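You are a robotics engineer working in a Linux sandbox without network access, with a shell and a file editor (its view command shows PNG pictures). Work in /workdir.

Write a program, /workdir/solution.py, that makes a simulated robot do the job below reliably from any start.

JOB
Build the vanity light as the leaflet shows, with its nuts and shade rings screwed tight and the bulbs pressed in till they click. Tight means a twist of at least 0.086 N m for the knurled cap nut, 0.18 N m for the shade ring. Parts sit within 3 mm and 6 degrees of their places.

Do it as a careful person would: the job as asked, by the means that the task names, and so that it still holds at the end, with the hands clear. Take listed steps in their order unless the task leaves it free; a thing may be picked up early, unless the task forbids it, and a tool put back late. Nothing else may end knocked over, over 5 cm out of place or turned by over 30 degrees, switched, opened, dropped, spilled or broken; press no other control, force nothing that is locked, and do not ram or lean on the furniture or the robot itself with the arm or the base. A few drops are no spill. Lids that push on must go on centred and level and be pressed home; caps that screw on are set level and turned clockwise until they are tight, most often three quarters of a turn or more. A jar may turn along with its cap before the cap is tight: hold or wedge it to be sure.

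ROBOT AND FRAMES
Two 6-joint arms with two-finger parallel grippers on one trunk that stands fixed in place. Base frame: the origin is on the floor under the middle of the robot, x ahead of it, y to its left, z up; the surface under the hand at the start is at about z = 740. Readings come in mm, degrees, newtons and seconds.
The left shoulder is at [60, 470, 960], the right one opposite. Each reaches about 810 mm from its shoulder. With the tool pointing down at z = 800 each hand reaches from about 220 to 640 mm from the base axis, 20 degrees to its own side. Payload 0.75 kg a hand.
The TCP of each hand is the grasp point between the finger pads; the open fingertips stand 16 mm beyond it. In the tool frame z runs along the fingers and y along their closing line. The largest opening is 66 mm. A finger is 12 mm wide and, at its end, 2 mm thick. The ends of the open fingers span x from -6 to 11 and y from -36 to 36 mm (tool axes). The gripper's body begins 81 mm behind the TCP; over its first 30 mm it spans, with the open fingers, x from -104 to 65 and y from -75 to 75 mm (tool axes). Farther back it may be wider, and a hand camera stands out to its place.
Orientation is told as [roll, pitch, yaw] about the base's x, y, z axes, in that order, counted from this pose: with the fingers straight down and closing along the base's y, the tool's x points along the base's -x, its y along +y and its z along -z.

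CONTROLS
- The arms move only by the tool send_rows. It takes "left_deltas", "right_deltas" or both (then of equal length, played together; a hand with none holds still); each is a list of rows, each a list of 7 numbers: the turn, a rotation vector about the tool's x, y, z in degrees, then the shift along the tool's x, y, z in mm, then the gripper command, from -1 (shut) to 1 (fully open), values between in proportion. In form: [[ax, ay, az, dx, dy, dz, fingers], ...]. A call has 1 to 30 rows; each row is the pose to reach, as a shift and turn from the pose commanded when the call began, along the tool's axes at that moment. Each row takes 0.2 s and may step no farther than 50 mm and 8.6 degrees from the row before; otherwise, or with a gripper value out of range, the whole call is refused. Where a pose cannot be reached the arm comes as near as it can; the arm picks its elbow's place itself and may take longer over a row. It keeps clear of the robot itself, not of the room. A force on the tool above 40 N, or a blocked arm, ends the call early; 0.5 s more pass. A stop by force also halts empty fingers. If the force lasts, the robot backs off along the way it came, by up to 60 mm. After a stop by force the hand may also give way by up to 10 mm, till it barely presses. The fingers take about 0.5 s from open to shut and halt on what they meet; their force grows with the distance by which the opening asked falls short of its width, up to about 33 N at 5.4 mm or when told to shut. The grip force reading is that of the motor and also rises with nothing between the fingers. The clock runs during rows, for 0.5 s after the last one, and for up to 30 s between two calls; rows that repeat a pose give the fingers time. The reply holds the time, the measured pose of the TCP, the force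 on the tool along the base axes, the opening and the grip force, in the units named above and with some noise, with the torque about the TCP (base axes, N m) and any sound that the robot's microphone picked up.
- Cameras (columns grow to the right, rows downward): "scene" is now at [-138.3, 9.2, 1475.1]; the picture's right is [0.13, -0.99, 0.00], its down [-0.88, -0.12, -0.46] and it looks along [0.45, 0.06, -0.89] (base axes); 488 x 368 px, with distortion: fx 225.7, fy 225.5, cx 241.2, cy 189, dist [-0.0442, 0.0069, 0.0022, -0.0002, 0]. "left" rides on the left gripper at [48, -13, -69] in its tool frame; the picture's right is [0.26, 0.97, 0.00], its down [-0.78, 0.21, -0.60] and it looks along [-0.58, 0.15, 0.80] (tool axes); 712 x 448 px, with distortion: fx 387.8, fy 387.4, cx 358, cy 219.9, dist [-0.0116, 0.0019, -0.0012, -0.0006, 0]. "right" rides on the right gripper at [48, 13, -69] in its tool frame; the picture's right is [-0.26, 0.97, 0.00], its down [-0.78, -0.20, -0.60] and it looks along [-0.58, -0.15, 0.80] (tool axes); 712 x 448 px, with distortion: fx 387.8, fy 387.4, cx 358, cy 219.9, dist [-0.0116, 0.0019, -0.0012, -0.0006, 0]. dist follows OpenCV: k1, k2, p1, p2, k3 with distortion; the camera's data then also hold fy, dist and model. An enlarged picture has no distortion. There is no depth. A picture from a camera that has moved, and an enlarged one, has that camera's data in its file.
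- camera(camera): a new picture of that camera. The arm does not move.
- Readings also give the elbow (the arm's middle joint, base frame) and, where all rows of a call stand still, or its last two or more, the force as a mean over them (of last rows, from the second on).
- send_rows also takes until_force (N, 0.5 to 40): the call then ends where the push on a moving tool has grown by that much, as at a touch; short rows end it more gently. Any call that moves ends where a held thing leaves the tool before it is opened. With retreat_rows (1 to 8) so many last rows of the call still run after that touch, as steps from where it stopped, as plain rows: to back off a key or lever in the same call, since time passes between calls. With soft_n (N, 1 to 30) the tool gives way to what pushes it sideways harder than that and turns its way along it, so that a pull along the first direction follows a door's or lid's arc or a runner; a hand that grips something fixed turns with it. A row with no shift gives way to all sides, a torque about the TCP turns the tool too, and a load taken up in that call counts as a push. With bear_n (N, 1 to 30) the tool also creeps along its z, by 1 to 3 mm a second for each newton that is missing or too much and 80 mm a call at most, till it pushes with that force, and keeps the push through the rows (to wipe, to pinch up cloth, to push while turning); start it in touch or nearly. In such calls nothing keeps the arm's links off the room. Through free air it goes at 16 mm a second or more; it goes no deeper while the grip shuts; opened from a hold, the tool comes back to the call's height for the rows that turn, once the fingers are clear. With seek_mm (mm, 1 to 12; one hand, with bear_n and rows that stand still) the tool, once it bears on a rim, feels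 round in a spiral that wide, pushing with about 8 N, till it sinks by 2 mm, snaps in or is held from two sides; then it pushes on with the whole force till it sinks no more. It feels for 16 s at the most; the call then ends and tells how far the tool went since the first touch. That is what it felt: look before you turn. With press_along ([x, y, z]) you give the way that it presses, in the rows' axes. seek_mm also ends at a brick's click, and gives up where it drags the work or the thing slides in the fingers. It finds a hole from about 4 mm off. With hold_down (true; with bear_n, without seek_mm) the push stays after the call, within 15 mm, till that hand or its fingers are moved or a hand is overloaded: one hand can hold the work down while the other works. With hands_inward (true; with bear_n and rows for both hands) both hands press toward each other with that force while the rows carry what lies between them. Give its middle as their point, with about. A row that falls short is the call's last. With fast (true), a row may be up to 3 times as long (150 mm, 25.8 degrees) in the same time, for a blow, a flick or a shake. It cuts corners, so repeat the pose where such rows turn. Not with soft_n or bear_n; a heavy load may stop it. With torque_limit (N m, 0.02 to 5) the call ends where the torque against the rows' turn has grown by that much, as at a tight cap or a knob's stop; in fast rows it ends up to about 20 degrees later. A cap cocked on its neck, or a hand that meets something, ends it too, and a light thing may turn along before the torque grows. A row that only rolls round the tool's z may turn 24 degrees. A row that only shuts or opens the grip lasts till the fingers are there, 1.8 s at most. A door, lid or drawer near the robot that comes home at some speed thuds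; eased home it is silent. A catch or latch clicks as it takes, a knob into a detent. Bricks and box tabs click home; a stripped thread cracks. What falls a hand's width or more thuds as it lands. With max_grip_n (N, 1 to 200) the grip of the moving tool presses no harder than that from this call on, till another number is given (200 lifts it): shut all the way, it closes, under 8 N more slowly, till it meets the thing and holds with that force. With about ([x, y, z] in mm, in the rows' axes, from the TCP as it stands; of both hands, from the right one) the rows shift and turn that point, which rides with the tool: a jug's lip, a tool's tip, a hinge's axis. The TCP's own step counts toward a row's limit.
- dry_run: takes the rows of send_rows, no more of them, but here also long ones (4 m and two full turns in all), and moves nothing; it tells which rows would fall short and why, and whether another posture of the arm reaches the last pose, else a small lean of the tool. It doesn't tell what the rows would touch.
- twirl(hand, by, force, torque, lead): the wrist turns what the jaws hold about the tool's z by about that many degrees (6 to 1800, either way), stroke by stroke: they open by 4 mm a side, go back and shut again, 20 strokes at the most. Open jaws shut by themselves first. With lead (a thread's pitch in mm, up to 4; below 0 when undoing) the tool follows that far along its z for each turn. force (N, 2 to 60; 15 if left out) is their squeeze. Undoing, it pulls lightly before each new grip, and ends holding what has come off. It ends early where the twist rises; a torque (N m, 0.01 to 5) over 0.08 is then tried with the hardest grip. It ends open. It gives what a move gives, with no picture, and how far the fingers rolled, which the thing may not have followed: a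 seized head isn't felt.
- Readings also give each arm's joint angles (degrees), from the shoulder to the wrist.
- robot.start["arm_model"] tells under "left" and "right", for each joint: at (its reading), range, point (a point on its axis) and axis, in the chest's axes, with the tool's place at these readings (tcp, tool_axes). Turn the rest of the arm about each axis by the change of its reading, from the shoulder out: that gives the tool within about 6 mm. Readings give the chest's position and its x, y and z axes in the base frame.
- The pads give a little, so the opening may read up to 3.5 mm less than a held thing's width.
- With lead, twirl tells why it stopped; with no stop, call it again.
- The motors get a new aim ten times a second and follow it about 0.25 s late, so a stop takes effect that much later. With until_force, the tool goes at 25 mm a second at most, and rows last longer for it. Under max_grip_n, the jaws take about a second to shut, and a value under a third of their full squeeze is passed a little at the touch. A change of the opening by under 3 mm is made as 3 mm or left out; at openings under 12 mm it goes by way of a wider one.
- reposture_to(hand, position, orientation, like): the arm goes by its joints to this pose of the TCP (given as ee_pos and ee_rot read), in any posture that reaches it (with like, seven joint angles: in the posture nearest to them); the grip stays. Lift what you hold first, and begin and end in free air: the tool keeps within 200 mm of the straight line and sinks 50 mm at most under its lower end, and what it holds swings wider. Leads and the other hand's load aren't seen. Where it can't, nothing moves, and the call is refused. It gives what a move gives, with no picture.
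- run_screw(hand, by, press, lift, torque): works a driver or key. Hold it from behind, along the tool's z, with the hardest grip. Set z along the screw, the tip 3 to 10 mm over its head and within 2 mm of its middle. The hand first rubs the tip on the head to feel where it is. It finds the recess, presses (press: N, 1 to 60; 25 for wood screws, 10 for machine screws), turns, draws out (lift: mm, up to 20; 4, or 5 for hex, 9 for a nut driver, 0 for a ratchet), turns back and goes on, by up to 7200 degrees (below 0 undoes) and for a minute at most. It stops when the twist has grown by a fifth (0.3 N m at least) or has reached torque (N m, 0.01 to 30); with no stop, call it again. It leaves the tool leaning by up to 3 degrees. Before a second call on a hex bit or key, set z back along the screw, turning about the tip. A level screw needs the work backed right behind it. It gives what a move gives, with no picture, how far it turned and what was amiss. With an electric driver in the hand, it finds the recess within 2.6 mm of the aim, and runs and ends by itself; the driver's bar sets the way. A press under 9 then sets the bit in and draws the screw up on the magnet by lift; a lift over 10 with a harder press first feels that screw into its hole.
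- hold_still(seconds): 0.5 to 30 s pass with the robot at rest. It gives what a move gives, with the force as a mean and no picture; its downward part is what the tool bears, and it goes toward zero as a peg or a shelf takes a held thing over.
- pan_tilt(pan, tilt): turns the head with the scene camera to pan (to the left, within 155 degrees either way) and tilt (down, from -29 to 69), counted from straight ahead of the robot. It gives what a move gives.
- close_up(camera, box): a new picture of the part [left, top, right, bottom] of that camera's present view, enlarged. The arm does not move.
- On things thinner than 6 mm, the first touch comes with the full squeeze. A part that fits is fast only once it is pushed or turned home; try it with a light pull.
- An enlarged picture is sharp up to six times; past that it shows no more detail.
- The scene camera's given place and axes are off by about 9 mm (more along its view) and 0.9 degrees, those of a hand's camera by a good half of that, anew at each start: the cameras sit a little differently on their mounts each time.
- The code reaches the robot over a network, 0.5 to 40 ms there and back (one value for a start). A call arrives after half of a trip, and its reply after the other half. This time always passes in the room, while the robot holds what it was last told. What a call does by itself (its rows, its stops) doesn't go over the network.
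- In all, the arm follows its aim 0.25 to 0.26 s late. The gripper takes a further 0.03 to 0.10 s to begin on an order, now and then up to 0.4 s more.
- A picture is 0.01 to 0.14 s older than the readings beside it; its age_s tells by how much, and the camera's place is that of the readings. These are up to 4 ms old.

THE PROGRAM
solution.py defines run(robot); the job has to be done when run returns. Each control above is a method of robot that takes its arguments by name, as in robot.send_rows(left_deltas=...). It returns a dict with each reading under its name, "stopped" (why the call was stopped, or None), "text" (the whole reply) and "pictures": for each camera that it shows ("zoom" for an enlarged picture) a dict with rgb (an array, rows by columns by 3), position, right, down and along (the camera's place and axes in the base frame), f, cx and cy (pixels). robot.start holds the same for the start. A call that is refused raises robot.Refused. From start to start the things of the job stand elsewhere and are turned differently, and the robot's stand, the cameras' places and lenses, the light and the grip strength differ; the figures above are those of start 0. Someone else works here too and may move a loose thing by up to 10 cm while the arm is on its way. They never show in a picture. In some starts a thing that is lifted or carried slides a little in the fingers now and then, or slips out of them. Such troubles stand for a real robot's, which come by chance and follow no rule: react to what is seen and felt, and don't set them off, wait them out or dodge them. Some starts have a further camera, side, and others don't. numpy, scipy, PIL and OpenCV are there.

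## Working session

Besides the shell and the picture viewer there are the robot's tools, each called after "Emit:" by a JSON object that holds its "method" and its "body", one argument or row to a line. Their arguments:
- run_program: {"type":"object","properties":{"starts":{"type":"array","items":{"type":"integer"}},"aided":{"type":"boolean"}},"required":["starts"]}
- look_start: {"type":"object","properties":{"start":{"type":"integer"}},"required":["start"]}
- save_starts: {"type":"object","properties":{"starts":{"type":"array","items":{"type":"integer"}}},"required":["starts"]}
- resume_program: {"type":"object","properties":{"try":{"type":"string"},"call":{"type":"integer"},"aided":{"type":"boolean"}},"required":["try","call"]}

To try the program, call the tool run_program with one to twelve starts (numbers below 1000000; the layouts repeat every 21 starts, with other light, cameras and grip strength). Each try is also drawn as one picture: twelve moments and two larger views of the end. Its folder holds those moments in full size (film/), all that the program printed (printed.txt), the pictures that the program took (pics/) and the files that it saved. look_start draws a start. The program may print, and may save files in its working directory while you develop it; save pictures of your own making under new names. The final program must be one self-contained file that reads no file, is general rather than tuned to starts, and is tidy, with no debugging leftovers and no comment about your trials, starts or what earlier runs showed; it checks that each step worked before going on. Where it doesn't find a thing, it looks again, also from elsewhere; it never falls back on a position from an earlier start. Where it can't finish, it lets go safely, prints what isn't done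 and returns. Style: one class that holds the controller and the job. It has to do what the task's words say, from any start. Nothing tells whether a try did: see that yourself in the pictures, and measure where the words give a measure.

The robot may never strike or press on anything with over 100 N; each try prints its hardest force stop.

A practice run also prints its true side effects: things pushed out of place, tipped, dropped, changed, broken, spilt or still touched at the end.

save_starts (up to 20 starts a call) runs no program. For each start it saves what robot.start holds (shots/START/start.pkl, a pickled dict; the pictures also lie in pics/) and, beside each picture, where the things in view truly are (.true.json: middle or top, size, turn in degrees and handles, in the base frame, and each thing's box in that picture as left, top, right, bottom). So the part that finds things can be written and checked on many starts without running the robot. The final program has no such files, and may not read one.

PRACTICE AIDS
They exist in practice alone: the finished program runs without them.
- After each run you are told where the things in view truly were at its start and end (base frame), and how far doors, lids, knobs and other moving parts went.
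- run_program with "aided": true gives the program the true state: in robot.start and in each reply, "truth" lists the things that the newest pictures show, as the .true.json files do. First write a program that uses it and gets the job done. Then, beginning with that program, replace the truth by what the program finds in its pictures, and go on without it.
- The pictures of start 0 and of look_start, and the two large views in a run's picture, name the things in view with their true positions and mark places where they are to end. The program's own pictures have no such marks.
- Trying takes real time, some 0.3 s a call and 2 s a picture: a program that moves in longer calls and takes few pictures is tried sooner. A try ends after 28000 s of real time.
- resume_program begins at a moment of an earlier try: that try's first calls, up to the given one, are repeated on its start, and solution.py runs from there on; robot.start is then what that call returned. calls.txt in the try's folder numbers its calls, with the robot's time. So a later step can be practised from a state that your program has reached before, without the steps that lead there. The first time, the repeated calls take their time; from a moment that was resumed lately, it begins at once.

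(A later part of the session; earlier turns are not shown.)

```bash
cd /workdir && cat src/survey.py && cat src/things.py
```

```text
    # ------------------------------------------------------------ finding the things

    def find_fixture(self, views):
        """Finds the fixture with no knowledge of its place, and calibrates the arms that see it."""
        guesses = [pose([x, y, MAT], spins(2, yaw)) for x in (430, 510) for y in range(-100, 501, 75) for yaw in (-0.06, 0, 0.06)]
        fits = [(self.fit_fixture(view, guesses, spread_of(25, 4), 45), view) for view in views]
        fits = sorted(((fit, view) for fit, view in fits if fit), key=lambda pair: -pair[0].score * min(1, pair[0].count / 300) ** 0.5)
        if not fits or fits[0][0].score < 0.5 or fits[0][0].count < 150:
            raise Hitch("the fixture was not found")
        fit, view = fits[0]
        self.fixture = self.mat = pose([*fit.T[:2, 3], MAT], spins(2, rotvec(fit.T)[2]))
        self.calibrate(view, fit)
        for _, view in fits[1:]:
            self.sight_fixture(self.placed(view), least=100)

    def past_mat(self, place):
        """How far a place lies beyond the mat's nearest edge (below zero on the mat), and the way out there."""
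        x, y, _ = carry(inverse(self.mat), place)
        (x0, x1), (y0, y1) = MAT_SIDES
        beyond = [x - x1, y - y1, x0 - x, y0 - y]
        return max(beyond), self.mat[:3, :3] @ spins(2, np.argmax(beyond) * math.pi / 2)[:, 0]

    def past_peg(self, place):
        """The level way to a place from the nearest of the gaskets' pegs."""
        return min(((place - carry(self.mat, T[:3, 3])) * [1, 1, 0] for shape, T in ON_MAT if shape is PEG), key=np.linalg.norm)

    def rests(self, kind, place, slack):
        """The ways in which a part may rest with its middle (a bulb's globe) within slack of a place."""
        beyond, out = self.past_mat(place)
        foot, shape = np.r_[place[:2], MAT if beyond < 0 else TABLE], SHAPES[kind]
        if kind == "bar":
            return [pose(foot, self.mat[:3, :3] @ spins(2, yaw)) for yaw in np.radians([0, -5, 5, -10, 10])]
        if kind == "bulb":
            return [lying(kind, foot, heading) for heading in np.arange(24) * math.pi / 12]
        poses, radius = [pose(foot)], shape.P[1, 0]
        aside = self.past_peg(place)
        if kind == "gasket" and np.linalg.norm(aside) < 40 + slack:
            leaning = [pose(foot + UP * z, turn(np.cross(UP, unit(aside)) * tilt)) for z, tilt in ((9.5, 0.4), (4.5, 0.2))]
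            return leaning + (poses if np.linalg.norm(aside) > 12 + slack else [pose(foot + UP * 8)])
        if kind == "nut":
            return poses + [lying(kind, foot, heading) for heading in np.arange(8) * math.pi / 4]
        if -6 - slack < beyond < radius + 6 + slack:
            tilt = math.atan2(MAT - TABLE, radius + np.clip(beyond, 0.2 * radius, 0.8 * radius))
            R = turn(np.cross(UP, out) * tilt)
            poses.append(pose([*(place - R @ shape.middle)[:2], TABLE + radius * math.sin(tilt)], R))
        return poses

    def in_the_way(self, parts):
        """The solids of the fixture, of the stands and of these parts."""
        return ([(shape, self.fixture @ T) for shape, T in FIXTURE] + [(shape, self.mat @ T) for shape, T in ON_MAT if shape is STAND]
                + [(SHAPES[part.kind], self.pose_of(part)) for part in parts])

    def open_ground(self, view, screens):
        """A copy of a view whose edge maps hold only what shows on the open table, and a mask of that."""
        maps = view_maps(view)
        uv = np.stack(np.meshgrid(*(np.arange(0, n, 4.0) for n in view.size)), -1)
        X = on_level(view, uv, MAT + 4).reshape(-1, 3)
        own = carry(inverse(self.mat), X)
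        free = inside(own, TABLE_SIDES) & ~inside(own, LEAFLET_SIDES) & (carry(inverse(view.T), X)[:, 2] > 0)
        for shape, T in screens + view.screens:
            free[free] = ~hides(shape, carry(inverse(T), X[free]), carry(inverse(T), view.T[:3, 3]))
        free = cv2.erode(cv2.resize(free.reshape(uv.shape[:2]).astype(np.uint8), maps.shape[:0:-1]), np.ones((3, 3), np.uint8)) > 0
        return Record(**{**vars(view), "maps": np.where(free, maps, np.float32(0.25)), "free": free})

    def glimpses(self, view, kind):
        """Where a view of the open ground may show a part of this kind: pairs of score and place."""
        shape, found, r = BALL if kind == "bulb" else SHAPES[kind], [], 44
        busy = cv2.boxFilter((view.maps.max(0) > 0.6).astype(np.float32), -1, (r + 8, r + 8), normalize=False)
        for v in range(r, view.size[1], 2 * r - 6):
            for u in range(r, view.size[0], 2 * r - 6):
                place = on_level(view, [u, v], MAT + 10)
                if busy[v // 2, u // 2] < 12 or not inside(carry(inverse(self.mat), place), TABLE_SIDES, 60):
                    continue
                poses = self.rests(kind, place, 1.4 * r * np.linalg.norm(place - view.T[:3, 3]) / view.f[0])
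                for T in poses[:1] if kind in ("nut", "bulb") else poses:
                    middle = carry(T, shape.middle)
                    edges = edges_of(view, [(shape, T)])
                    if len(edges.X) > (120 if kind == "bar" else 12):
                        found += [(score, on_level(view, project(view, middle) + shift, middle[2]))
                                  for score, shift in scored_shifts(view, edges, r, 2) if score > 0.45]
        return found

    def sightings(self, grounds, kind, screens):
        """The likeliest parts of a kind in views of the open ground, each judged by all views that show it."""
        glimpses = sorted(((score, place, view) for view in grounds for score, place in self.glimpses(view, kind)), key=lambda g: -g[0])
        tried, fits = [], []
        for _, place, view in glimpses:
            if len(tried) < 26 and sum(np.linalg.norm((place - other)[:2]) < 16 for other in tried) < 2:
                tried.append(place)
                fits.append(self.fit_part(view, kind, self.rests(kind, place, 10), self.spread_at_rest(kind, place), 8, screens))
        best = []
        for fit in sorted(fits, key=lambda fit: -fit.worth):
            if fit.worth > 0.45 and all(np.linalg.norm(fit.place - other.place) > 16 for other in best):
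                best.append(fit)
        return [self.cross_checked(fit, grounds, self.spread_at_rest(kind, fit.place), screens) for fit in best]

    def cross_checked(self, fit, views, spread, screens):
        """The best fit of a part in all views that show its place, judged by them all."""
        kind, alike = fit.kind, [fit]
        for view in views:
            if view is not fit.view and len(edges_of(view, [(SHAPES[kind], fit.T)], screens + view.screens).X) > 0.3 * fit.count:
                alike.append(self.fit_part(view, kind, [fit.T], spread, 15, screens, tries=2))
        mean = np.average([other.score for other in alike], weights=[other.share ** 2 + 1e-6 for other in alike])
        fit = max(alike, key=lambda other: other.worth)
        fit.worth *= (mean / max(fit.score, 0.01)) ** (1.5 if kind == "bar" else 0.5)
        return fit

    def find_fallen(self, kind, views, near):
        """Looks round a place for a part that has come to lie askew, on its side or on other things."""
        screens, heights = self.in_the_way(self.standing()), self.relief(self.standing()).tight
        views = [unexplained(self.placed(view), screens) for view in views if view.enlarged == (kind == "nut")]

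        def novelty(view, T, slack, screens=()):
            seen = carry(inverse(view.T), T[:3, 3])
            edges = edges_of(view, [(SHAPES[kind], T)], screens) if (abs(pixels(view, seen) / view.size - 0.5) < 0.5).all() else None
            return scored_shifts(view, edges, slack * view.f[0] / seen[2], 1)[0][0] if edges and len(edges.X) > 12 else 0.0

        guesses = fallen(kind, near + box_points((-160, 160), (-160, 160), (0, 0), 16), heights)
        starts = sorted(((novelty(view, T, 8), view, T) for view in views for T in guesses), key=lambda start: -start[0])
        fits = [self.fit_part(view, kind, [T], ASKEW, 8, screens, 2) for _, view, T in starts[:40]]
        fits = [self.cross_checked(fit, views, ASKEW, screens) for fit in sorted(fits, key=lambda fit: -fit.worth)[:8]]
        for fit in sorted(fits, key=lambda fit: -fit.worth):
            self.note('  fallen', kind, fit.place, '%.2f %.2f' % (fit.worth, fit.score), 'new %.2f' % novelty(fit.view, fit.T, 0, screens + fit.view.screens), 'tilt %.0f' % degrees_between(fit.T[:3, 2], UP))  #dbg
            if fit.worth > 0.6 and novelty(fit.view, fit.T, 0, screens + fit.view.screens) > 0.5:
                return self.add_part(kind, fit.T, askew=True)

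    def missing(self, kind):
        return len(KINDS[kind].posts) - sum(part.kind == kind for part in self.parts)

    def add_part(self, kind, T, askew=False):
        self.parts.append(Record(kind=kind, T=T, askew=askew, slot=None, failed=[], waits=0))
        return self.parts[-1]

    def take_stock(self, views, least):
        """Finds missing parts in views of the table, the larger ones first, if their worth is at least that."""
        for kinds in (("bar", "shade"), ("cup", "gasket", "ring"), ("bulb",), ("nut",)):
            screens, kinds = self.in_the_way(self.standing()), [kind for kind in kinds if self.missing(kind)]
            grounds = [self.open_ground(view, screens) for view in views if kinds and view.enlarged == (kinds == ["nut"])]
            fits = [fit for kind in kinds for fit in self.sightings(grounds, kind, screens) if inside(carry(inverse(self.mat), fit.place), TABLE_SIDES)]
            for fit in fits:
                fit.worth *= 0.8 ** sum(kind == fit.kind and np.linalg.norm(place - fit.place) < 20 for kind, place in self.phantoms)
            for fit in sorted(fits, key=lambda fit: -fit.worth):
                apart = all(np.linalg.norm((carry(part.T, SHAPES[part.kind].middle) - fit.place)[:2])
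                            > 0.6 * (min(SHAPES[part.kind].size, 40) + min(SHAPES[fit.kind].size, 40)) for part in self.parts if not part.slot)
                if apart and fit.worth > (0.5 if self.missing(fit.kind) else 0.62): self.note('  stock', fit.kind, fit.place.round(), '%.2f %.2f' % (fit.worth, fit.score), 'tilt %.0f' % degrees_between(fit.T[:3, 2], UP), '' if self.missing(fit.kind) else 'SPARE')  #dbg
                if self.missing(fit.kind) and fit.worth > least and apart:
                    self.add_part(fit.kind, fit.T)

    def forget(self, part):
        """Strikes off a part that is not where it was thought to be."""
        self.last_seen[part.kind] = self.pose_of(part)[:3, 3]
        self.parts = [other for other in self.parts if other is not part]
        if part.slot:
            part.slot.part, part.slot.done = None, False

    def viewpoint(self, arm, place, twist=0.0):
        """A pose from which the hand's camera has a place and what is round it in view."""
        out = (place - arm.shoulder) * [1, 1, 0]
        position = arm.shoulder + unit(out) * np.clip(np.linalg.norm(out) - 100, 220, 490) + UP * 40
        return pose(position, spins(2, math.atan2(out[1], out[0]) + twist) @ DOWN)

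    def nearest_arm(self, place):
        return min(self.arms, key=lambda arm: np.linalg.norm(place - arm.shoulder))

    def survey(self):
        """Both hands sweep the table with their cameras, to find the cameras' mounts, the fixture and the parts."""
        views, (x, z) = [], next(self.survey_lines)
        for ys in ((700, -340), (450, -200), (200, -80)):
            stops = [(arm, pose([x, y, z], spins(2, math.radians(-15 * arm.side)) @ DOWN)) for arm, y in zip(self.arms, ys)]
            if all(arm.sure for arm in self.arms):
                self.follow(*[(arm, self.straight(arm, T)) for arm, T in stops])
            for arm, T in stops:
                if not arm.sure:
                    self.jump(arm, T)
            views += [self.snap(arm, box) for arm in self.arms for box in (None,) + TILES]
        whole = [view for view in views if not view.enlarged]
        for arm in self.arms:
            score = self.find_mount(arm, [view for view in whole if view.arm is arm])
            self.note('mount %.2f' % score)  #dbg
            if score < 0.45:
                raise Hitch("the fingers were not found in the hand's pictures")
        self.find_fixture([self.placed(view) for view in whole])
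        for arm in self.arms:
            if not arm.error.any():
                self.look_at_fixture(arm)
        self.take_stock([self.placed(view) for view in views], 0.55)

    def look_at_fixture(self, arm):
        """Looks for the fixture from above, where it is expected and then all round, from one viewpoint after another."""
        points = [self.viewpoint(arm, carry(self.fixture, [0, y, 0]), twist) for y in (-140, 0, 140) for twist in (0, -0.6, 0.6)]
        for T in sorted(points, key=lambda T: self.blur(arm, T, self.fixture[:3, 3]))[:4]:
            self.fly(arm, T, None if arm.held else OPENING)
            view = self.snap(arm)
            if self.sight_fixture(view, least=80, score=0.5):
                return
            guesses = [moved(self.fixture, [x, y, 0, 0, 0, yaw]) for x in (-70, 0, 70) for y in (-70, 0, 70) for yaw in np.arange(-3, 4) * 0.07]
            fit = self.fit_fixture(view, guesses, spread_of([25, 25, 5], [2, 2, 4]), 60)
            if fit and fit.score > 0.5 and fit.count > 120:
                return self.calibrate(view, fit)
        raise Hitch("the fixture was not found")

    def search(self, kind, near=None):
        """Looks for a missing part from one viewpoint after another, first near where it was last seen."""
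        views, count = [], self.missing(kind)
        places = carry(self.mat, box_points((-110, 170), (-600, 600), (0, 0), 280))
        stops = [(place, 0) for place in sorted(places, key=lambda place: np.linalg.norm(place - (self.mat[:3, 3] if near is None else near)))]
        for place, twist in ([] if near is None else [(near, 0), (near, 0.7), (near, -0.7)]) + stops:
            arm = self.nearest_arm(place)
            self.note('SEARCH', kind, place, twist)  #dbg
            self.fly(arm, self.viewpoint(arm, place, twist), OPENING)
            fresh = [self.snap(arm, box) for box in (None,) + TILES * (kind == "nut")]
            self.sight_fixture(fresh[0], least=100)
            views += fresh
            self.take_stock([self.placed(view) for view in fresh], 0.66)
            for slot in self.slots:
                if slot.kind == kind and not slot.part and self.missing(kind) == count and self.is_due(kind):
                    if max(self.sight_post(view, slot).worth for view in fresh) > 0.66:
                        self.mount(self.add_part(kind, None), slot)
            if twist < 0 and self.missing(kind) == count:
                self.find_fallen(kind, views[-3 * len(fresh):], place)
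            if self.missing(kind) < count:
                return
        self.take_stock(views, 0.52)
        if self.missing(kind) == count:
            raise Hitch(f"a {kind} was not found")

    def is_due(self, kind):
        return kind == next(slot.kind for slot in self.slots if not slot.done)

    def spread_at_rest(self, kind, place, shift=10.0):
        """How far a resting part's pose may be from a guess."""
        edge = -15 < self.past_mat(place)[0] < 40 and kind != "bar"
        tilt = 7 if edge or kind == "bulb" else 1.5
        return spread_of([shift, shift, 4 if edge else 2.5], [tilt, tilt, 4 if kind == "bar" else 15])


# ---------------------------------------------------------------- the things (each from the middle of its foot)

def arc(radius, height, middle, first, count):
    return [(radius * math.cos(a), middle + height * math.sin(a)) for a in np.radians(np.linspace(first, 90, count))]


def tube(outer, inner, height):
    return lathe([(inner, 0), (outer, 0), (outer, height), (inner, height)], [0, 1, 2, 3], [1])


TABLE, MAT = 740.0, 749.0
SOCKETS, STUDS = (-140.0, 0.0, 140.0), (-70.0, 70.0)
SOCKET_TOP, STUD_TOP, BAR_TOP = 80.0, 49.5, 38.0
SOCKET = lathe([(0, 33.8), (16, 33.8), (16, 78), (14.2, 80), (11.8, 80), (10.4, 78.4), (10.4, 68.2), (0, 68.2)], [1, 2, 5, 6], [1])
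STUD = lathe([(0, 33.8), (2.4, 33.8), (2.4, 48.5), (0, 48.5)], [2], [1])
WOOD, PLATE = block(447.3, 98.5, 0, 15.5), block(398, 46.4, 15.5, 33.8)
FIXTURE = ([(WOOD, pose()), (PLATE, pose())] + [(SOCKET, pose([0, y, 0])) for y in SOCKETS]
           + [(STUD, pose([0, y, 0])) for y in STUDS])
GLOBE = 51.6
SHAPES = {
    "bar": block(410, 56, 0, 22, holes=[(y, 17.0) for y in SOCKETS] + [(y, 3.6) for y in STUDS]),
    "nut": lathe([(0, 8), (2.6, 8), (2.6, 1.2), (3.8, 0), (8.85, 0)] + arc(8.85, 6.5, 13.5, 0, 16), [2, 3, 4, 5], range(4, 20)),
    "cup": lathe([(16.5, 0), (23, 0), (26.9, 6), (26.9, 17.5), (16.5, 17.5)], [0, 2, 3, 4], [2]),
    "gasket": lathe([(16.7, 0), (25.1, 0), (25.1, 4), (16.7, 4)], [1, 2, 3], [1]),
    "shade": lathe([(17, 0), (30, 0), (42, 6), (51.7, 14), (58.8, 24), (61.4, 33.8), (58.5, 33.8), (55.8, 24), (48.2, 15),
                    (39, 8), (29, 4.4), (17, 4.4)], [0, 5, 11], [2, 3, 4]),
    "ring": tube(22.7, 17.6, 19.6),
    "bulb": lathe([(0, 0), (8.5, 0), (10, 1.5), (10, 12), (13.5, 12), (13.7, 23.7)] + arc(22.5, 22.5, GLOBE, -46.5, 15),
                  [1, 4, 6], [2, 4, 5], [(GLOBE, 22.5)]),
}
BALL = lathe(arc(22.5, 22.5, GLOBE, -90, 13), [], [], [(GLOBE, 22.5)])
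STAND = tube(17.5, 11.5, 14)
PEG = lathe([(0, 0), (20.5, 0), (20.5, 8), (15.3, 8), (15.3, 14), (0, 14)], [], [])


def skin(shape, step):
    """Points on a shape's surface, or for a box on its top and bottom."""
    if shape.kind == "block":
        low, high = shape.lines.min((0, 1)), shape.lines.max((0, 1))
        return np.concatenate([box_points((low[0], high[0]), (low[1], high[1]), (z, z), step) for z in (low[2], high[2])])
    profile = np.concatenate([np.linspace(p, p + d, math.ceil(np.linalg.norm(d) / step), endpoint=False)
                              for p, d in zip(shape.P, shape.D)])
    return np.concatenate([circle(r, step)[0] * r + UP * z for r, z in profile])


def across(height, pitches, pad=(3.0, FINGERTIP), cost=0.0):
    """Grips across a round part. The point pad (x, z) of the fingers comes to lie at that height of its axis;
    a pitch above zero leans the tool so that its camera is on top."""
    return [Record(T=pose(UP * height, spins(1, math.radians(pitch)) @ DOWN) @ pose([-pad[0], 0, -pad[1]]), cost=cost)
            for pitch in pitches]


def by_rim(depth, pitches):
    """Grips across a flat ring, with the lowest corner of the fingertips that far below its foot."""
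    shifts = np.clip(0.1 * np.array(pitches), -2, 2)
    return [across((5 - abs(shift)) * math.sin(math.radians(abs(pitch))) - depth, [pitch], (4.2 - shift, FINGERTIP))[0]
            for pitch, shift in zip(pitches, shifts)]


def by_wall(radius, height, lean, cost, pitch=0):
    """Grips on a wall that leans outward, with the camera to either side."""
    R, height = spins(1, math.radians(pitch)) @ DOWN, height + 5 * math.sin(math.radians(abs(pitch)))
    return [Record(T=pose([radius, 0, height], spins(1, math.radians(lean)) @ spins(2, side * math.pi / 2) @ R)
                   @ pose([-4, 0, -FINGERTIP]), cost=cost) for side in (1, -1)]


def holds(opening, gaps, grips, squashes=False):
    """Gives grips the fingers' gap on the way to the part, and its range on it."""
    return [Record(opening=opening, gaps=gaps, squashes=squashes, **vars(grip)) for grip in grips]


def regrip(grip, T):
    return Record(**{**vars(grip), "T": T})


PITCHES = (0, 10, -10, 20, -20, 28, -28, 35, -35, 42, -42, 48, -48)
FLAT = (80, -80, 90, -90, 100, -100, 110, -110, 120, -120, 130, -130)
STEEP = (53, -53, 58, -58, 62, -62, 66, -66, 70, -70, 75, -75)
# In the leaflet's order. posts: where along the fixture the parts go. entry, caught, rest, seat: the heights of a
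# part's foot where it meets its post, below which it is safely on it, where it is let go, and where it ends.
# top: the height at which it is pushed home. tilt: how far it is tipped as it is put on.
KINDS = {
    "bar": Record(posts=(0.0,), entry=59.5, caught=45.0, rest=16.0, seat=16.0, top=BAR_TOP, tilt=0,
                  grips=holds(66, (50, 60), [Record(T=pose(UP * 22, spins(2, math.pi / 2) @ DOWN), cost=0.0)])),
    "nut": Record(posts=STUDS, entry=STUD_TOP, caught=45.2, rest=43.0, seat=BAR_TOP, top=None, tilt=0,
                  grips=holds(32, (12, 21.5), across(5, PITCHES) + across(10, PITCHES, cost=1.5) + across(7, STEEP + FLAT, (3, 13), 1.0))),
    "cup": Record(posts=SOCKETS, entry=SOCKET_TOP, caught=67.0, rest=BAR_TOP, seat=BAR_TOP, top=55.5, tilt=0,
                  grips=holds(66, (44, 57), across(9, PITCHES) + across(9, STEEP, cost=1.0))),
    "gasket": Record(posts=SOCKETS, entry=SOCKET_TOP + 3, caught=86.0, rest=80.0, seat=55.5, top=59.5, tilt=-10,
                     grips=holds(20, (4, 11), [grip for pitch in (0, 10, -10, 20, -20, 28, -28) for grip in by_wall(20.9, -3, 0, 0.0, pitch)])),
    "shade": Record(posts=SOCKETS, entry=SOCKET_TOP, caught=68.0, rest=59.5, seat=59.5, top=64.0, tilt=0,
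                    grips=holds(20, (1, 8), by_wall(57.3, 23.7, 18, 0.0) + by_wall(55.2, 21.0, 30, 2.0) + by_wall(55.2, 22.0, 42, 6.0))),
    "ring": Record(posts=SOCKETS, entry=SOCKET_TOP, caught=75.5, rest=71.0, seat=64.0, top=None, tilt=0,
                   grips=holds(59, (38, 49), across(8, PITCHES) + across(12, PITCHES[5:] + STEEP, cost=1.5))),
    "bulb": Record(posts=SOCKETS, entry=SOCKET_TOP, caught=76.0, rest=71.0, seat=68.2, top=None, tilt=0,
                   grips=holds(58, (38, 48.5), across(GLOBE, (0, -10, -20, -30, -37, -44, -51, -58, -65, -77, -90, -102, -114), (3, 8))
                               + across(GLOBE, (30, 40, 50, 60), (3, 8), 6.0))),
}
# A gasket stays round only when it is held by its wall, for which a peg or socket in it leaves no room.
RIM_GRIPS = holds(63, (15, 52), by_rim(5.0, PITCHES), squashes=True)
# grip: the usual and the greatest height of the fingertips above the foot. turns: about how many degrees it takes
# to the seat, with a grip of squeeze N. stop: the growth of the torque that ends a stroke there. tight: the reading
# that proves the part tight, with the wrist's friction and a margin (N m), which is neared by step degrees.
THREADS = {"nut": Record(grip=(5.0, 11.0), opening=28, width=16.9, turns=2240, squeeze=15, stop=0.08, tight=0.18, step=5.0),
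           "ring": Record(grip=(6.0, 15.0), opening=55, width=44.1, turns=1100, squeeze=10, stop=0.14, tight=0.3, step=2.5)}
# The ranges of lightness and yellowness that colour_of() gives for each kind.
COLOURS = {"bar": ((-0.6, 0.6), (0.1, 0.7)), "nut": ((-0.75, -0.05), (0, 0.85)), "cup": ((-0.7, 0.45), (0, 0.78)),
           "gasket": ((-1.4, -0.25), (-0.1, 0.65)), "shade": ((0, 0.8), (-0.1, 0.35)), "ring": ((-0.8, 0.3), (0.7, 1.9)),
           "bulb": ((-0.25, 0.7), (0, 0.5))}
# The mat and what is fixed on it, from the fixture's place at the start. The leaflet stands behind the mat.
MAT_SIDES, LEAFLET_SIDES, TABLE_SIDES = ((-160, 180), (-475, 475)), ((252, 420), (-222, 222)), ((-205, 330), (-700, 700))
TRUNK_SIDES, TRUNK_TOP = ((100, 176), (-260, 260)), 880.0
BESIDE_MAT = ((-110, 130), (525, 590))
ON_MAT = [(STAND, pose([x, 440, 0])) for x in (-75, 10, 95)] + [(PEG, pose([130, y, 0])) for y in (45, 125, 205)]
MAP_CORNER, MAP_SIZE, CELL = np.array([100, -800]), (420, 950), 2.0
SHADES_ON = [Record(kind="shade", T=pose([0, y, KINDS["shade"].seat]), slot=True) for y in SOCKETS]
STAND_OFF, RELAY_COST, EASE = 60.0, 8.0, math.radians(0.27)
TILTS = [pose(R=turn(R[:, 0] * tilt)) for tilt in np.radians(np.arange(0, 49, 6)) for R in spins(2, np.arange(16) * math.pi / 8)]
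ASKEW = spread_of([10, 10, 8], [12, 12, 15])
TILES = ((0, 0, 364, 229), (348, 0, 712, 229), (174, 200, 538, 429))


def cells(X):
    """The cells of the height map that points lie over."""
    return tuple(np.clip(((X[..., k] - MAP_CORNER[k]) / CELL).astype(int), 0, MAP_SIZE[k] - 1) for k in (0, 1))


def overlap(heights, poses, points):
    """For each pose, how deep the lowest of the points that it carries lies in a height map."""
    X = points @ np.swapaxes(poses[..., :3, :3], -1, -2) + poses[..., None, :3, 3]
    return (heights[cells(X)] - X[..., 2]).max(-1)


def inside(X, sides, margin=0.0):
    (x0, x1), (y0, y1) = sides
    return (X[..., 0] > x0 - margin) & (X[..., 0] < x1 + margin) & (X[..., 1] > y0 - margin) & (X[..., 1] < y1 + margin)


def lying(kind, place, heading):
    """The pose of a nut, or of a bulb, that lies on its side over a place with its top toward heading."""
    shape, over = SHAPES[kind], BALL if kind == "bulb" else SHAPES[kind]
    R = spins(2, heading) @ spins(1, math.radians(77 if kind == "bulb" else 90))
    low = (shape.P[:, 1] * R[2, 2] - shape.P[:, 0] * abs(R[2, 0])).min()
    return pose(place - R @ over.middle * [1, 1, 0] - UP * low, R)


def fallen(kind, places, heights):
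    """The ways in which a part may lie over places of a height map: as low as a tilt lets it, or on its side."""
    shape, headings = SHAPES[kind], {"nut": 12, "ring": 6, "bulb": 12}.get(kind, 0)
    sides = [pose(R=lying(kind, UP, heading)) for heading in np.arange(headings) * math.pi / 6]
    turns, points, poses = np.array(sides + TILTS) @ pose(-shape.middle), skin(shape, shape.size / 6), []
    for place in places:
        lifts = overlap(heights, pose(place) @ turns, points)
        ways = list(range(headings)) + [headings + np.argmin(lifts[headings:])]
        poses += [shifted(turns[k], place + UP * lifts[k]) for k in ways]
    return poses


def lean_of(T):
    """How far a tool's pose leans from pointing straight down, in degrees."""
    return degrees_between(T[:3, 2], -UP)


def backed(T, distance):
    """Poses of the tool drawn back along its fingers. One that leans far is also righted about the fingertips,
    which keeps the wrist bent."""
    righting = np.clip(np.arccos(np.clip(-T[..., 2, 2:3], -1, 1)) - 0.7, 0, 0.23) * distance / STAND_OFF
    T = T @ pose([0, 0, FINGERTIP - distance])
    T[..., :3, :3] = Rotation.from_rotvec(unit(np.cross(T[..., :3, 2], -UP)) * righting).as_matrix() @ T[..., :3, :3]
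    return T @ pose([0, 0, -FINGERTIP])


def tipped(kind, grip):
    """A part's pose over its resting one when it is let go. It may tip a little, so that the hand leans less."""
    tilt = math.radians(np.clip(lean_of(grip.T) - 35, 0, 25))
    return pose(UP * SHAPES[kind].size * math.sin(tilt), turn(unit(np.cross(grip.T[:3, 2], -UP)) * tilt))


def colour_of(view, shape, T, screens):
    """A solid's lightness against what is round it, its yellowness, and the lightness of what is round it
    against the bright parts of the picture, all as logarithms."""
    eye = view.T[:3, 3]
    X = carry(T, skin(shape, shape.size / 5))
    X = X + 0.8 * unit(eye - X)
    around = carry(T, shape.middle) + circle(shape.size, 3)[0] @ view.T[:3, :3].T * (1.15 * shape.size + 4)
    colours = []
    for points, solids in ((X, [(shape, T)] + screens), (around, view.screens)):
        uv = project(view, points)
        keep = (uv > 0).all(1) & (uv < view.size - 1).all(1)
        for solid, P in solids:
            keep[keep] = ~hides(solid, carry(inverse(P), points[keep]), carry(inverse(P), eye))
        colours.append(np.median(sample(view.image, uv[keep]) if keep.any() else view.image[::8, ::8].reshape(-1, 3), 0))
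    own, ground = colours
    return np.array([own[1] - ground[1], own[0] - own[2], ground[1] - np.percentile(view.image[::8, ::8, 1], 85)])
```

```bash
cd /workdir && ls runs | tail -30 | tr '\n' ' '; grep -h "body" runs/0[12]*/notes.txt | cut -c1-260 | sort | uniq -c | sort -rn | head -20; cat harness.py; cat d1.py; cat d2.py
```

```text
022_start39 022_start40 022_start42 022_start43 022_start44 022_start45 022_start46 022_start48 023_start49 023_start50 023_start51 023_start52 023_start53 023_start54 023_start55 023_start56 024_start63 024_start66 024_start67 024_start69 024_start71 024_start72 024_start74 024_start82 025_start84 025_start85 025_start88 025_start89 025_start91 025_start94       1 [99 116.0]    > send_rows left hand out of reach, approached as far as the arm can: row 1 (row 1: the arm would meet the robot's body; short by 14.0 mm and 15.0 degrees)
      1 [98 115.2]    > send_rows left hand out of reach, approached as far as the arm can: row 1 (row 1: the arm would meet the robot's body; short by 15.0 mm and 15.0 degrees)
      1 [97 114.4]    > send_rows left hand out of reach, approached as far as the arm can: row 1 (row 1: the arm would meet the robot's body; short by 16.0 mm and 15.0 degrees)
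      1 [96 138.7]    > send_rows right hand out of reach, approached as far as the arm can: row 15 (row 15: the arm would meet the robot's body; short by 22.0 mm and 15.0 degrees)
      1 [96 113.6]    > send_rows left hand out of reach, approached as far as the arm can: row 1 (row 1: the arm would meet the robot's body; short by 16.0 mm and 15.0 degrees)
      1 [95 112.8]    > send_rows left hand out of reach, approached as far as the arm can: row 1 (row 1: the arm would meet the robot's body; short by 15.0 mm and 15.0 degrees)
      1 [94 112.0]    > send_rows left hand out of reach, approached as far as the arm can: row 10 (row 10: the arm would meet the robot's body; short by 7.0 mm and 8.0 degrees)
      1 [483 652.0]    > send_rows left hand out of reach, approached as far as the arm can: row 1 (row 1: the arm would meet the robot's body; short by 27.0 mm and 6.0 degrees)
      1 [482 651.2]    > send_rows left hand out of reach, approached as far as the arm can: row 1 (row 1: the arm would meet the robot's body; short by 26.0 mm and 6.0 degrees)
      1 [481 650.4]    > send_rows left hand out of reach, approached as far as the arm can: row 1 (row 1: the arm would meet the robot's body; short by 26.0 mm and 6.0 degrees)
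      1 [480 649.6]    > send_rows left hand out of reach, approached as far as the arm can: row 1 (row 1: the arm would meet the robot's body; short by 27.0 mm and 6.0 degrees)
      1 [479 648.8]    > send_rows left hand out of reach, approached as far as the arm can: row 1 (row 1: the arm would meet the robot's body; short by 26.0 mm and 6.0 degrees)
      1 [478 648.0]    > send_rows left hand out of reach, approached as far as the arm can: row 1 (row 1: the arm would meet the robot's body; short by 26.0 mm and 6.0 degrees)
      1 [477 647.2]    > send_rows left hand out of reach, approached as far as the arm can: row 1 (row 1: the arm would meet the robot's body; short by 27.0 mm and 6.0 degrees)
      1 [476 646.4]    > send_rows left hand out of reach, approached as far as the arm can: row 1 (row 1: the arm would meet the robot's body; short by 26.0 mm and 6.0 degrees)
      1 [475 645.6]    > send_rows left hand out of reach, approached as far as the arm can: row 1 (row 1: the arm would meet the robot's body; short by 26.0 mm and 6.0 degrees)
      1 [474 644.8]    > send_rows left hand out of reach, approached as far as the arm can: row 1 (row 1: the arm would meet the robot's body; short by 27.0 mm and 6.0 degrees)
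      1 [473 644.0]    > send_rows left hand out of reach, approached as far as the arm can: row 1 (row 1: the arm would meet the robot's body; short by 26.0 mm and 6.0 degrees)
      1 [472 643.1]    > send_rows left hand out of reach, approached as far as the arm can: row 1 (row 1: the arm would meet the robot's body; short by 26.0 mm and 6.0 degrees)
      1 [471 642.4]    > send_rows left hand out of reach, approached as far as the arm can: row 1 (row 1: the arm would meet the robot's body; short by 27.0 mm and 6.0 degrees)
import os, pickle, time, traceback
class Logged:
    """dev only: logs all calls (pictures without pixels: they lie in pics/)"""
    def __init__(self, robot):
        self.r=robot; self.start=robot.start; self.Refused=robot.Refused; self.log=[]; self.job=None; self.notes=open('notes.txt','w'); self.t=robot.start.get('time_s',0); self.n=0; self.t0=time.time()
    def strip(self,r): return {**r,'pictures':{c:{a:b for a,b in p.items() if a!='rgb'} for c,p in r['pictures'].items()}}
    def note(self,*a): print(f'[{self.n} {self.t:.1f}]',*a,file=self.notes,flush=True)
    def __getattr__(self,n):
        f=getattr(self.r,n)
        def call(**k):
            try: r=f(**k)
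            except self.Refused as e: self.note('REFUSED',n,e); raise
            self.t=r.get('time_s',self.t); self.n+=1
            st={a.name:dict(aim=None if a.aim is None else a.aim.copy(),way=a.way.copy(),lead=a.lead.copy(),asked=getattr(a,'asked',None),before=a.q.copy()) for a in self.job.arms} if self.job else None
            self.log.append((n,k,self.strip(r),st))
            if r.get('truth'): self.truth=r['truth']
            if r['stopped']: self.note('STOPPED',n,r['stopped'])
            for line in r['text'].split('\n'):
                if n not in('camera','close_up') and not line.startswith(('time_s','left_','right_','chest','head pan','left joints','right joints','stops so far','stopped in')) and line.strip(): self.note('   >',n,line[:400])
            return r
        return call
    def save(self): pickle.dump((self.strip(self.start),self.log),open('log.pkl','wb')); self.note('real seconds',round(time.time()-self.t0))
    def keep(self):
        pickle.dump({k:v for k,v in vars(self.job).items() if k not in('robot','note','reply','survey_lines')},open(f'state_{self.n}.pkl','wb')); self.note('KEPT',self.n)
def run(robot):
    np.set_printoptions(precision=2,suppress=True,linewidth=200)
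    r=Logged(robot)
    if 'RESUME' in globals():
        job=Dev.__new__(Dev); job.robot=r; r.n=RESUME[1]
        if os.path.exists(f'/workdir/runs/{RESUME[0]}/state_{r.n}.pkl'):
            vars(job).update(pickle.load(open(f'/workdir/runs/{RESUME[0]}/state_{r.n}.pkl','rb'))); job.reply=robot.start
    else: job=Dev(r)
    r.job=job; job.note=r.note
    try: job.main()
    except Exception:
        r.note(traceback.format_exc()); print(traceback.format_exc()[-300:])
    finally: r.save()
NAMES={'bar':'cover bar','nut':'cap nut','cup':'socket cup','gasket':'gasket','shade':'dish','ring':'shade ring','bulb':'bulb'}
class Dev(VanityLight):
    def told(self,arm,T):
        q,d=self.joints(arm,T); return 'lean %.0f d %.0f q456 %s'%(degrees_between(T[:3,2],-UP),d,np.degrees(q[3:]).round())
    def advance(self,kind):
        self.robot.keep(); super().advance(kind)
    def true(self,kind,T):
        c=carry(T,SHAPES[kind].middle); L=[t for t in self.robot.__dict__.get('truth',[]) if NAMES[kind] in t['name']]
        if L:
            t=min(L,key=lambda t:np.linalg.norm(c-t['centre'])); self.note('      TRUE',t['centre'],'tilt',t['tilt'],'est-true',(c-t['centre']).round(1))
    def sight_post(self,view,slot):
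        fit=super().sight_post(view,slot); self.true(slot.kind,fit.T); return fit
    def forget(self,part):
        self.note('FORGET',part.kind,self.pose_of(part)[:3,3]); self.true(part.kind,self.pose_of(part)); super().forget(part)
    def main(self): self.work()
class Dev(Dev):
    drops={'nut':1,'cup':3,'shade':3,'ring':1,'bulb':1}
    def finish(self,slot):
        if slot.kind in THREADS: slot.done=True
        else: super().finish(slot)
    def advance(self,kind):
        if kind=='gasket':
            for s in self.slots: s.done=s.done or s.kind=='gasket'
            return
        super().advance(kind)
    def insert(self,arm,slot,spun):
        if not hasattr(self,'rng'): self.rng=np.random.default_rng(int(self.robot.start['left_ee_pos'][0]*10)); self.dropped=[]
        key=(slot.kind,sum(s.done for s in self.slots if s.kind==slot.kind))
        if key in self.dropped or key[1]>=self.drops.get(slot.kind,0): return super().insert(arm,slot,spun)
        self.dropped.append(key); held=arm.held; g=self.relief(self.standing())
        for _ in range(30):
            P=self.fixture@pose([self.rng.uniform(-75,45),slot.y+self.rng.uniform(-90,90),0],spun)
            P=shifted(P,UP*max(overlap(g.wide,P,skin(SHAPES[slot.kind],8))+self.rng.uniform(25,50),60)); T=P@inverse(held.T)
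            if self.effort(arm,np.array([[T]]),66,g)[0]<25: break
        else: return super().insert(arm,slot,spun)
        self.fly(arm,T); self.note('DROP',slot.kind,(inverse(self.fixture)@P)[:3,3]); self.grip(arm,held.grip.opening,free=False)
    def search(self,kind,near=None):
        try: super().search(kind,near)
        except Hitch as h:
            if 'not found' in str(h): next(s for s in self.slots if s.kind==kind and not s.part and not s.done).part=self.add_part(kind,pose([300,-700,0])); s=next(s for s in self.slots if s.part is self.parts[-1]); s.done=True; s.part.slot=s; s.part.T=pose([0,0,-200])
            raise
        finally:
            self.note('FOUND',kind,self.missing(kind),carry(self.parts[-1].T,SHAPES[kind].middle),'askew',self.parts[-1].askew,'slot',bool(self.parts[-1].slot),'TRUTH',[(t['centre'],t['tilt']) for t in self.robot.__dict__.get('truth',[]) if NAMES[kind] in t['name'] and near is not None and np.linalg.norm((np.array(t['centre'])-near)[:2])<220])
```

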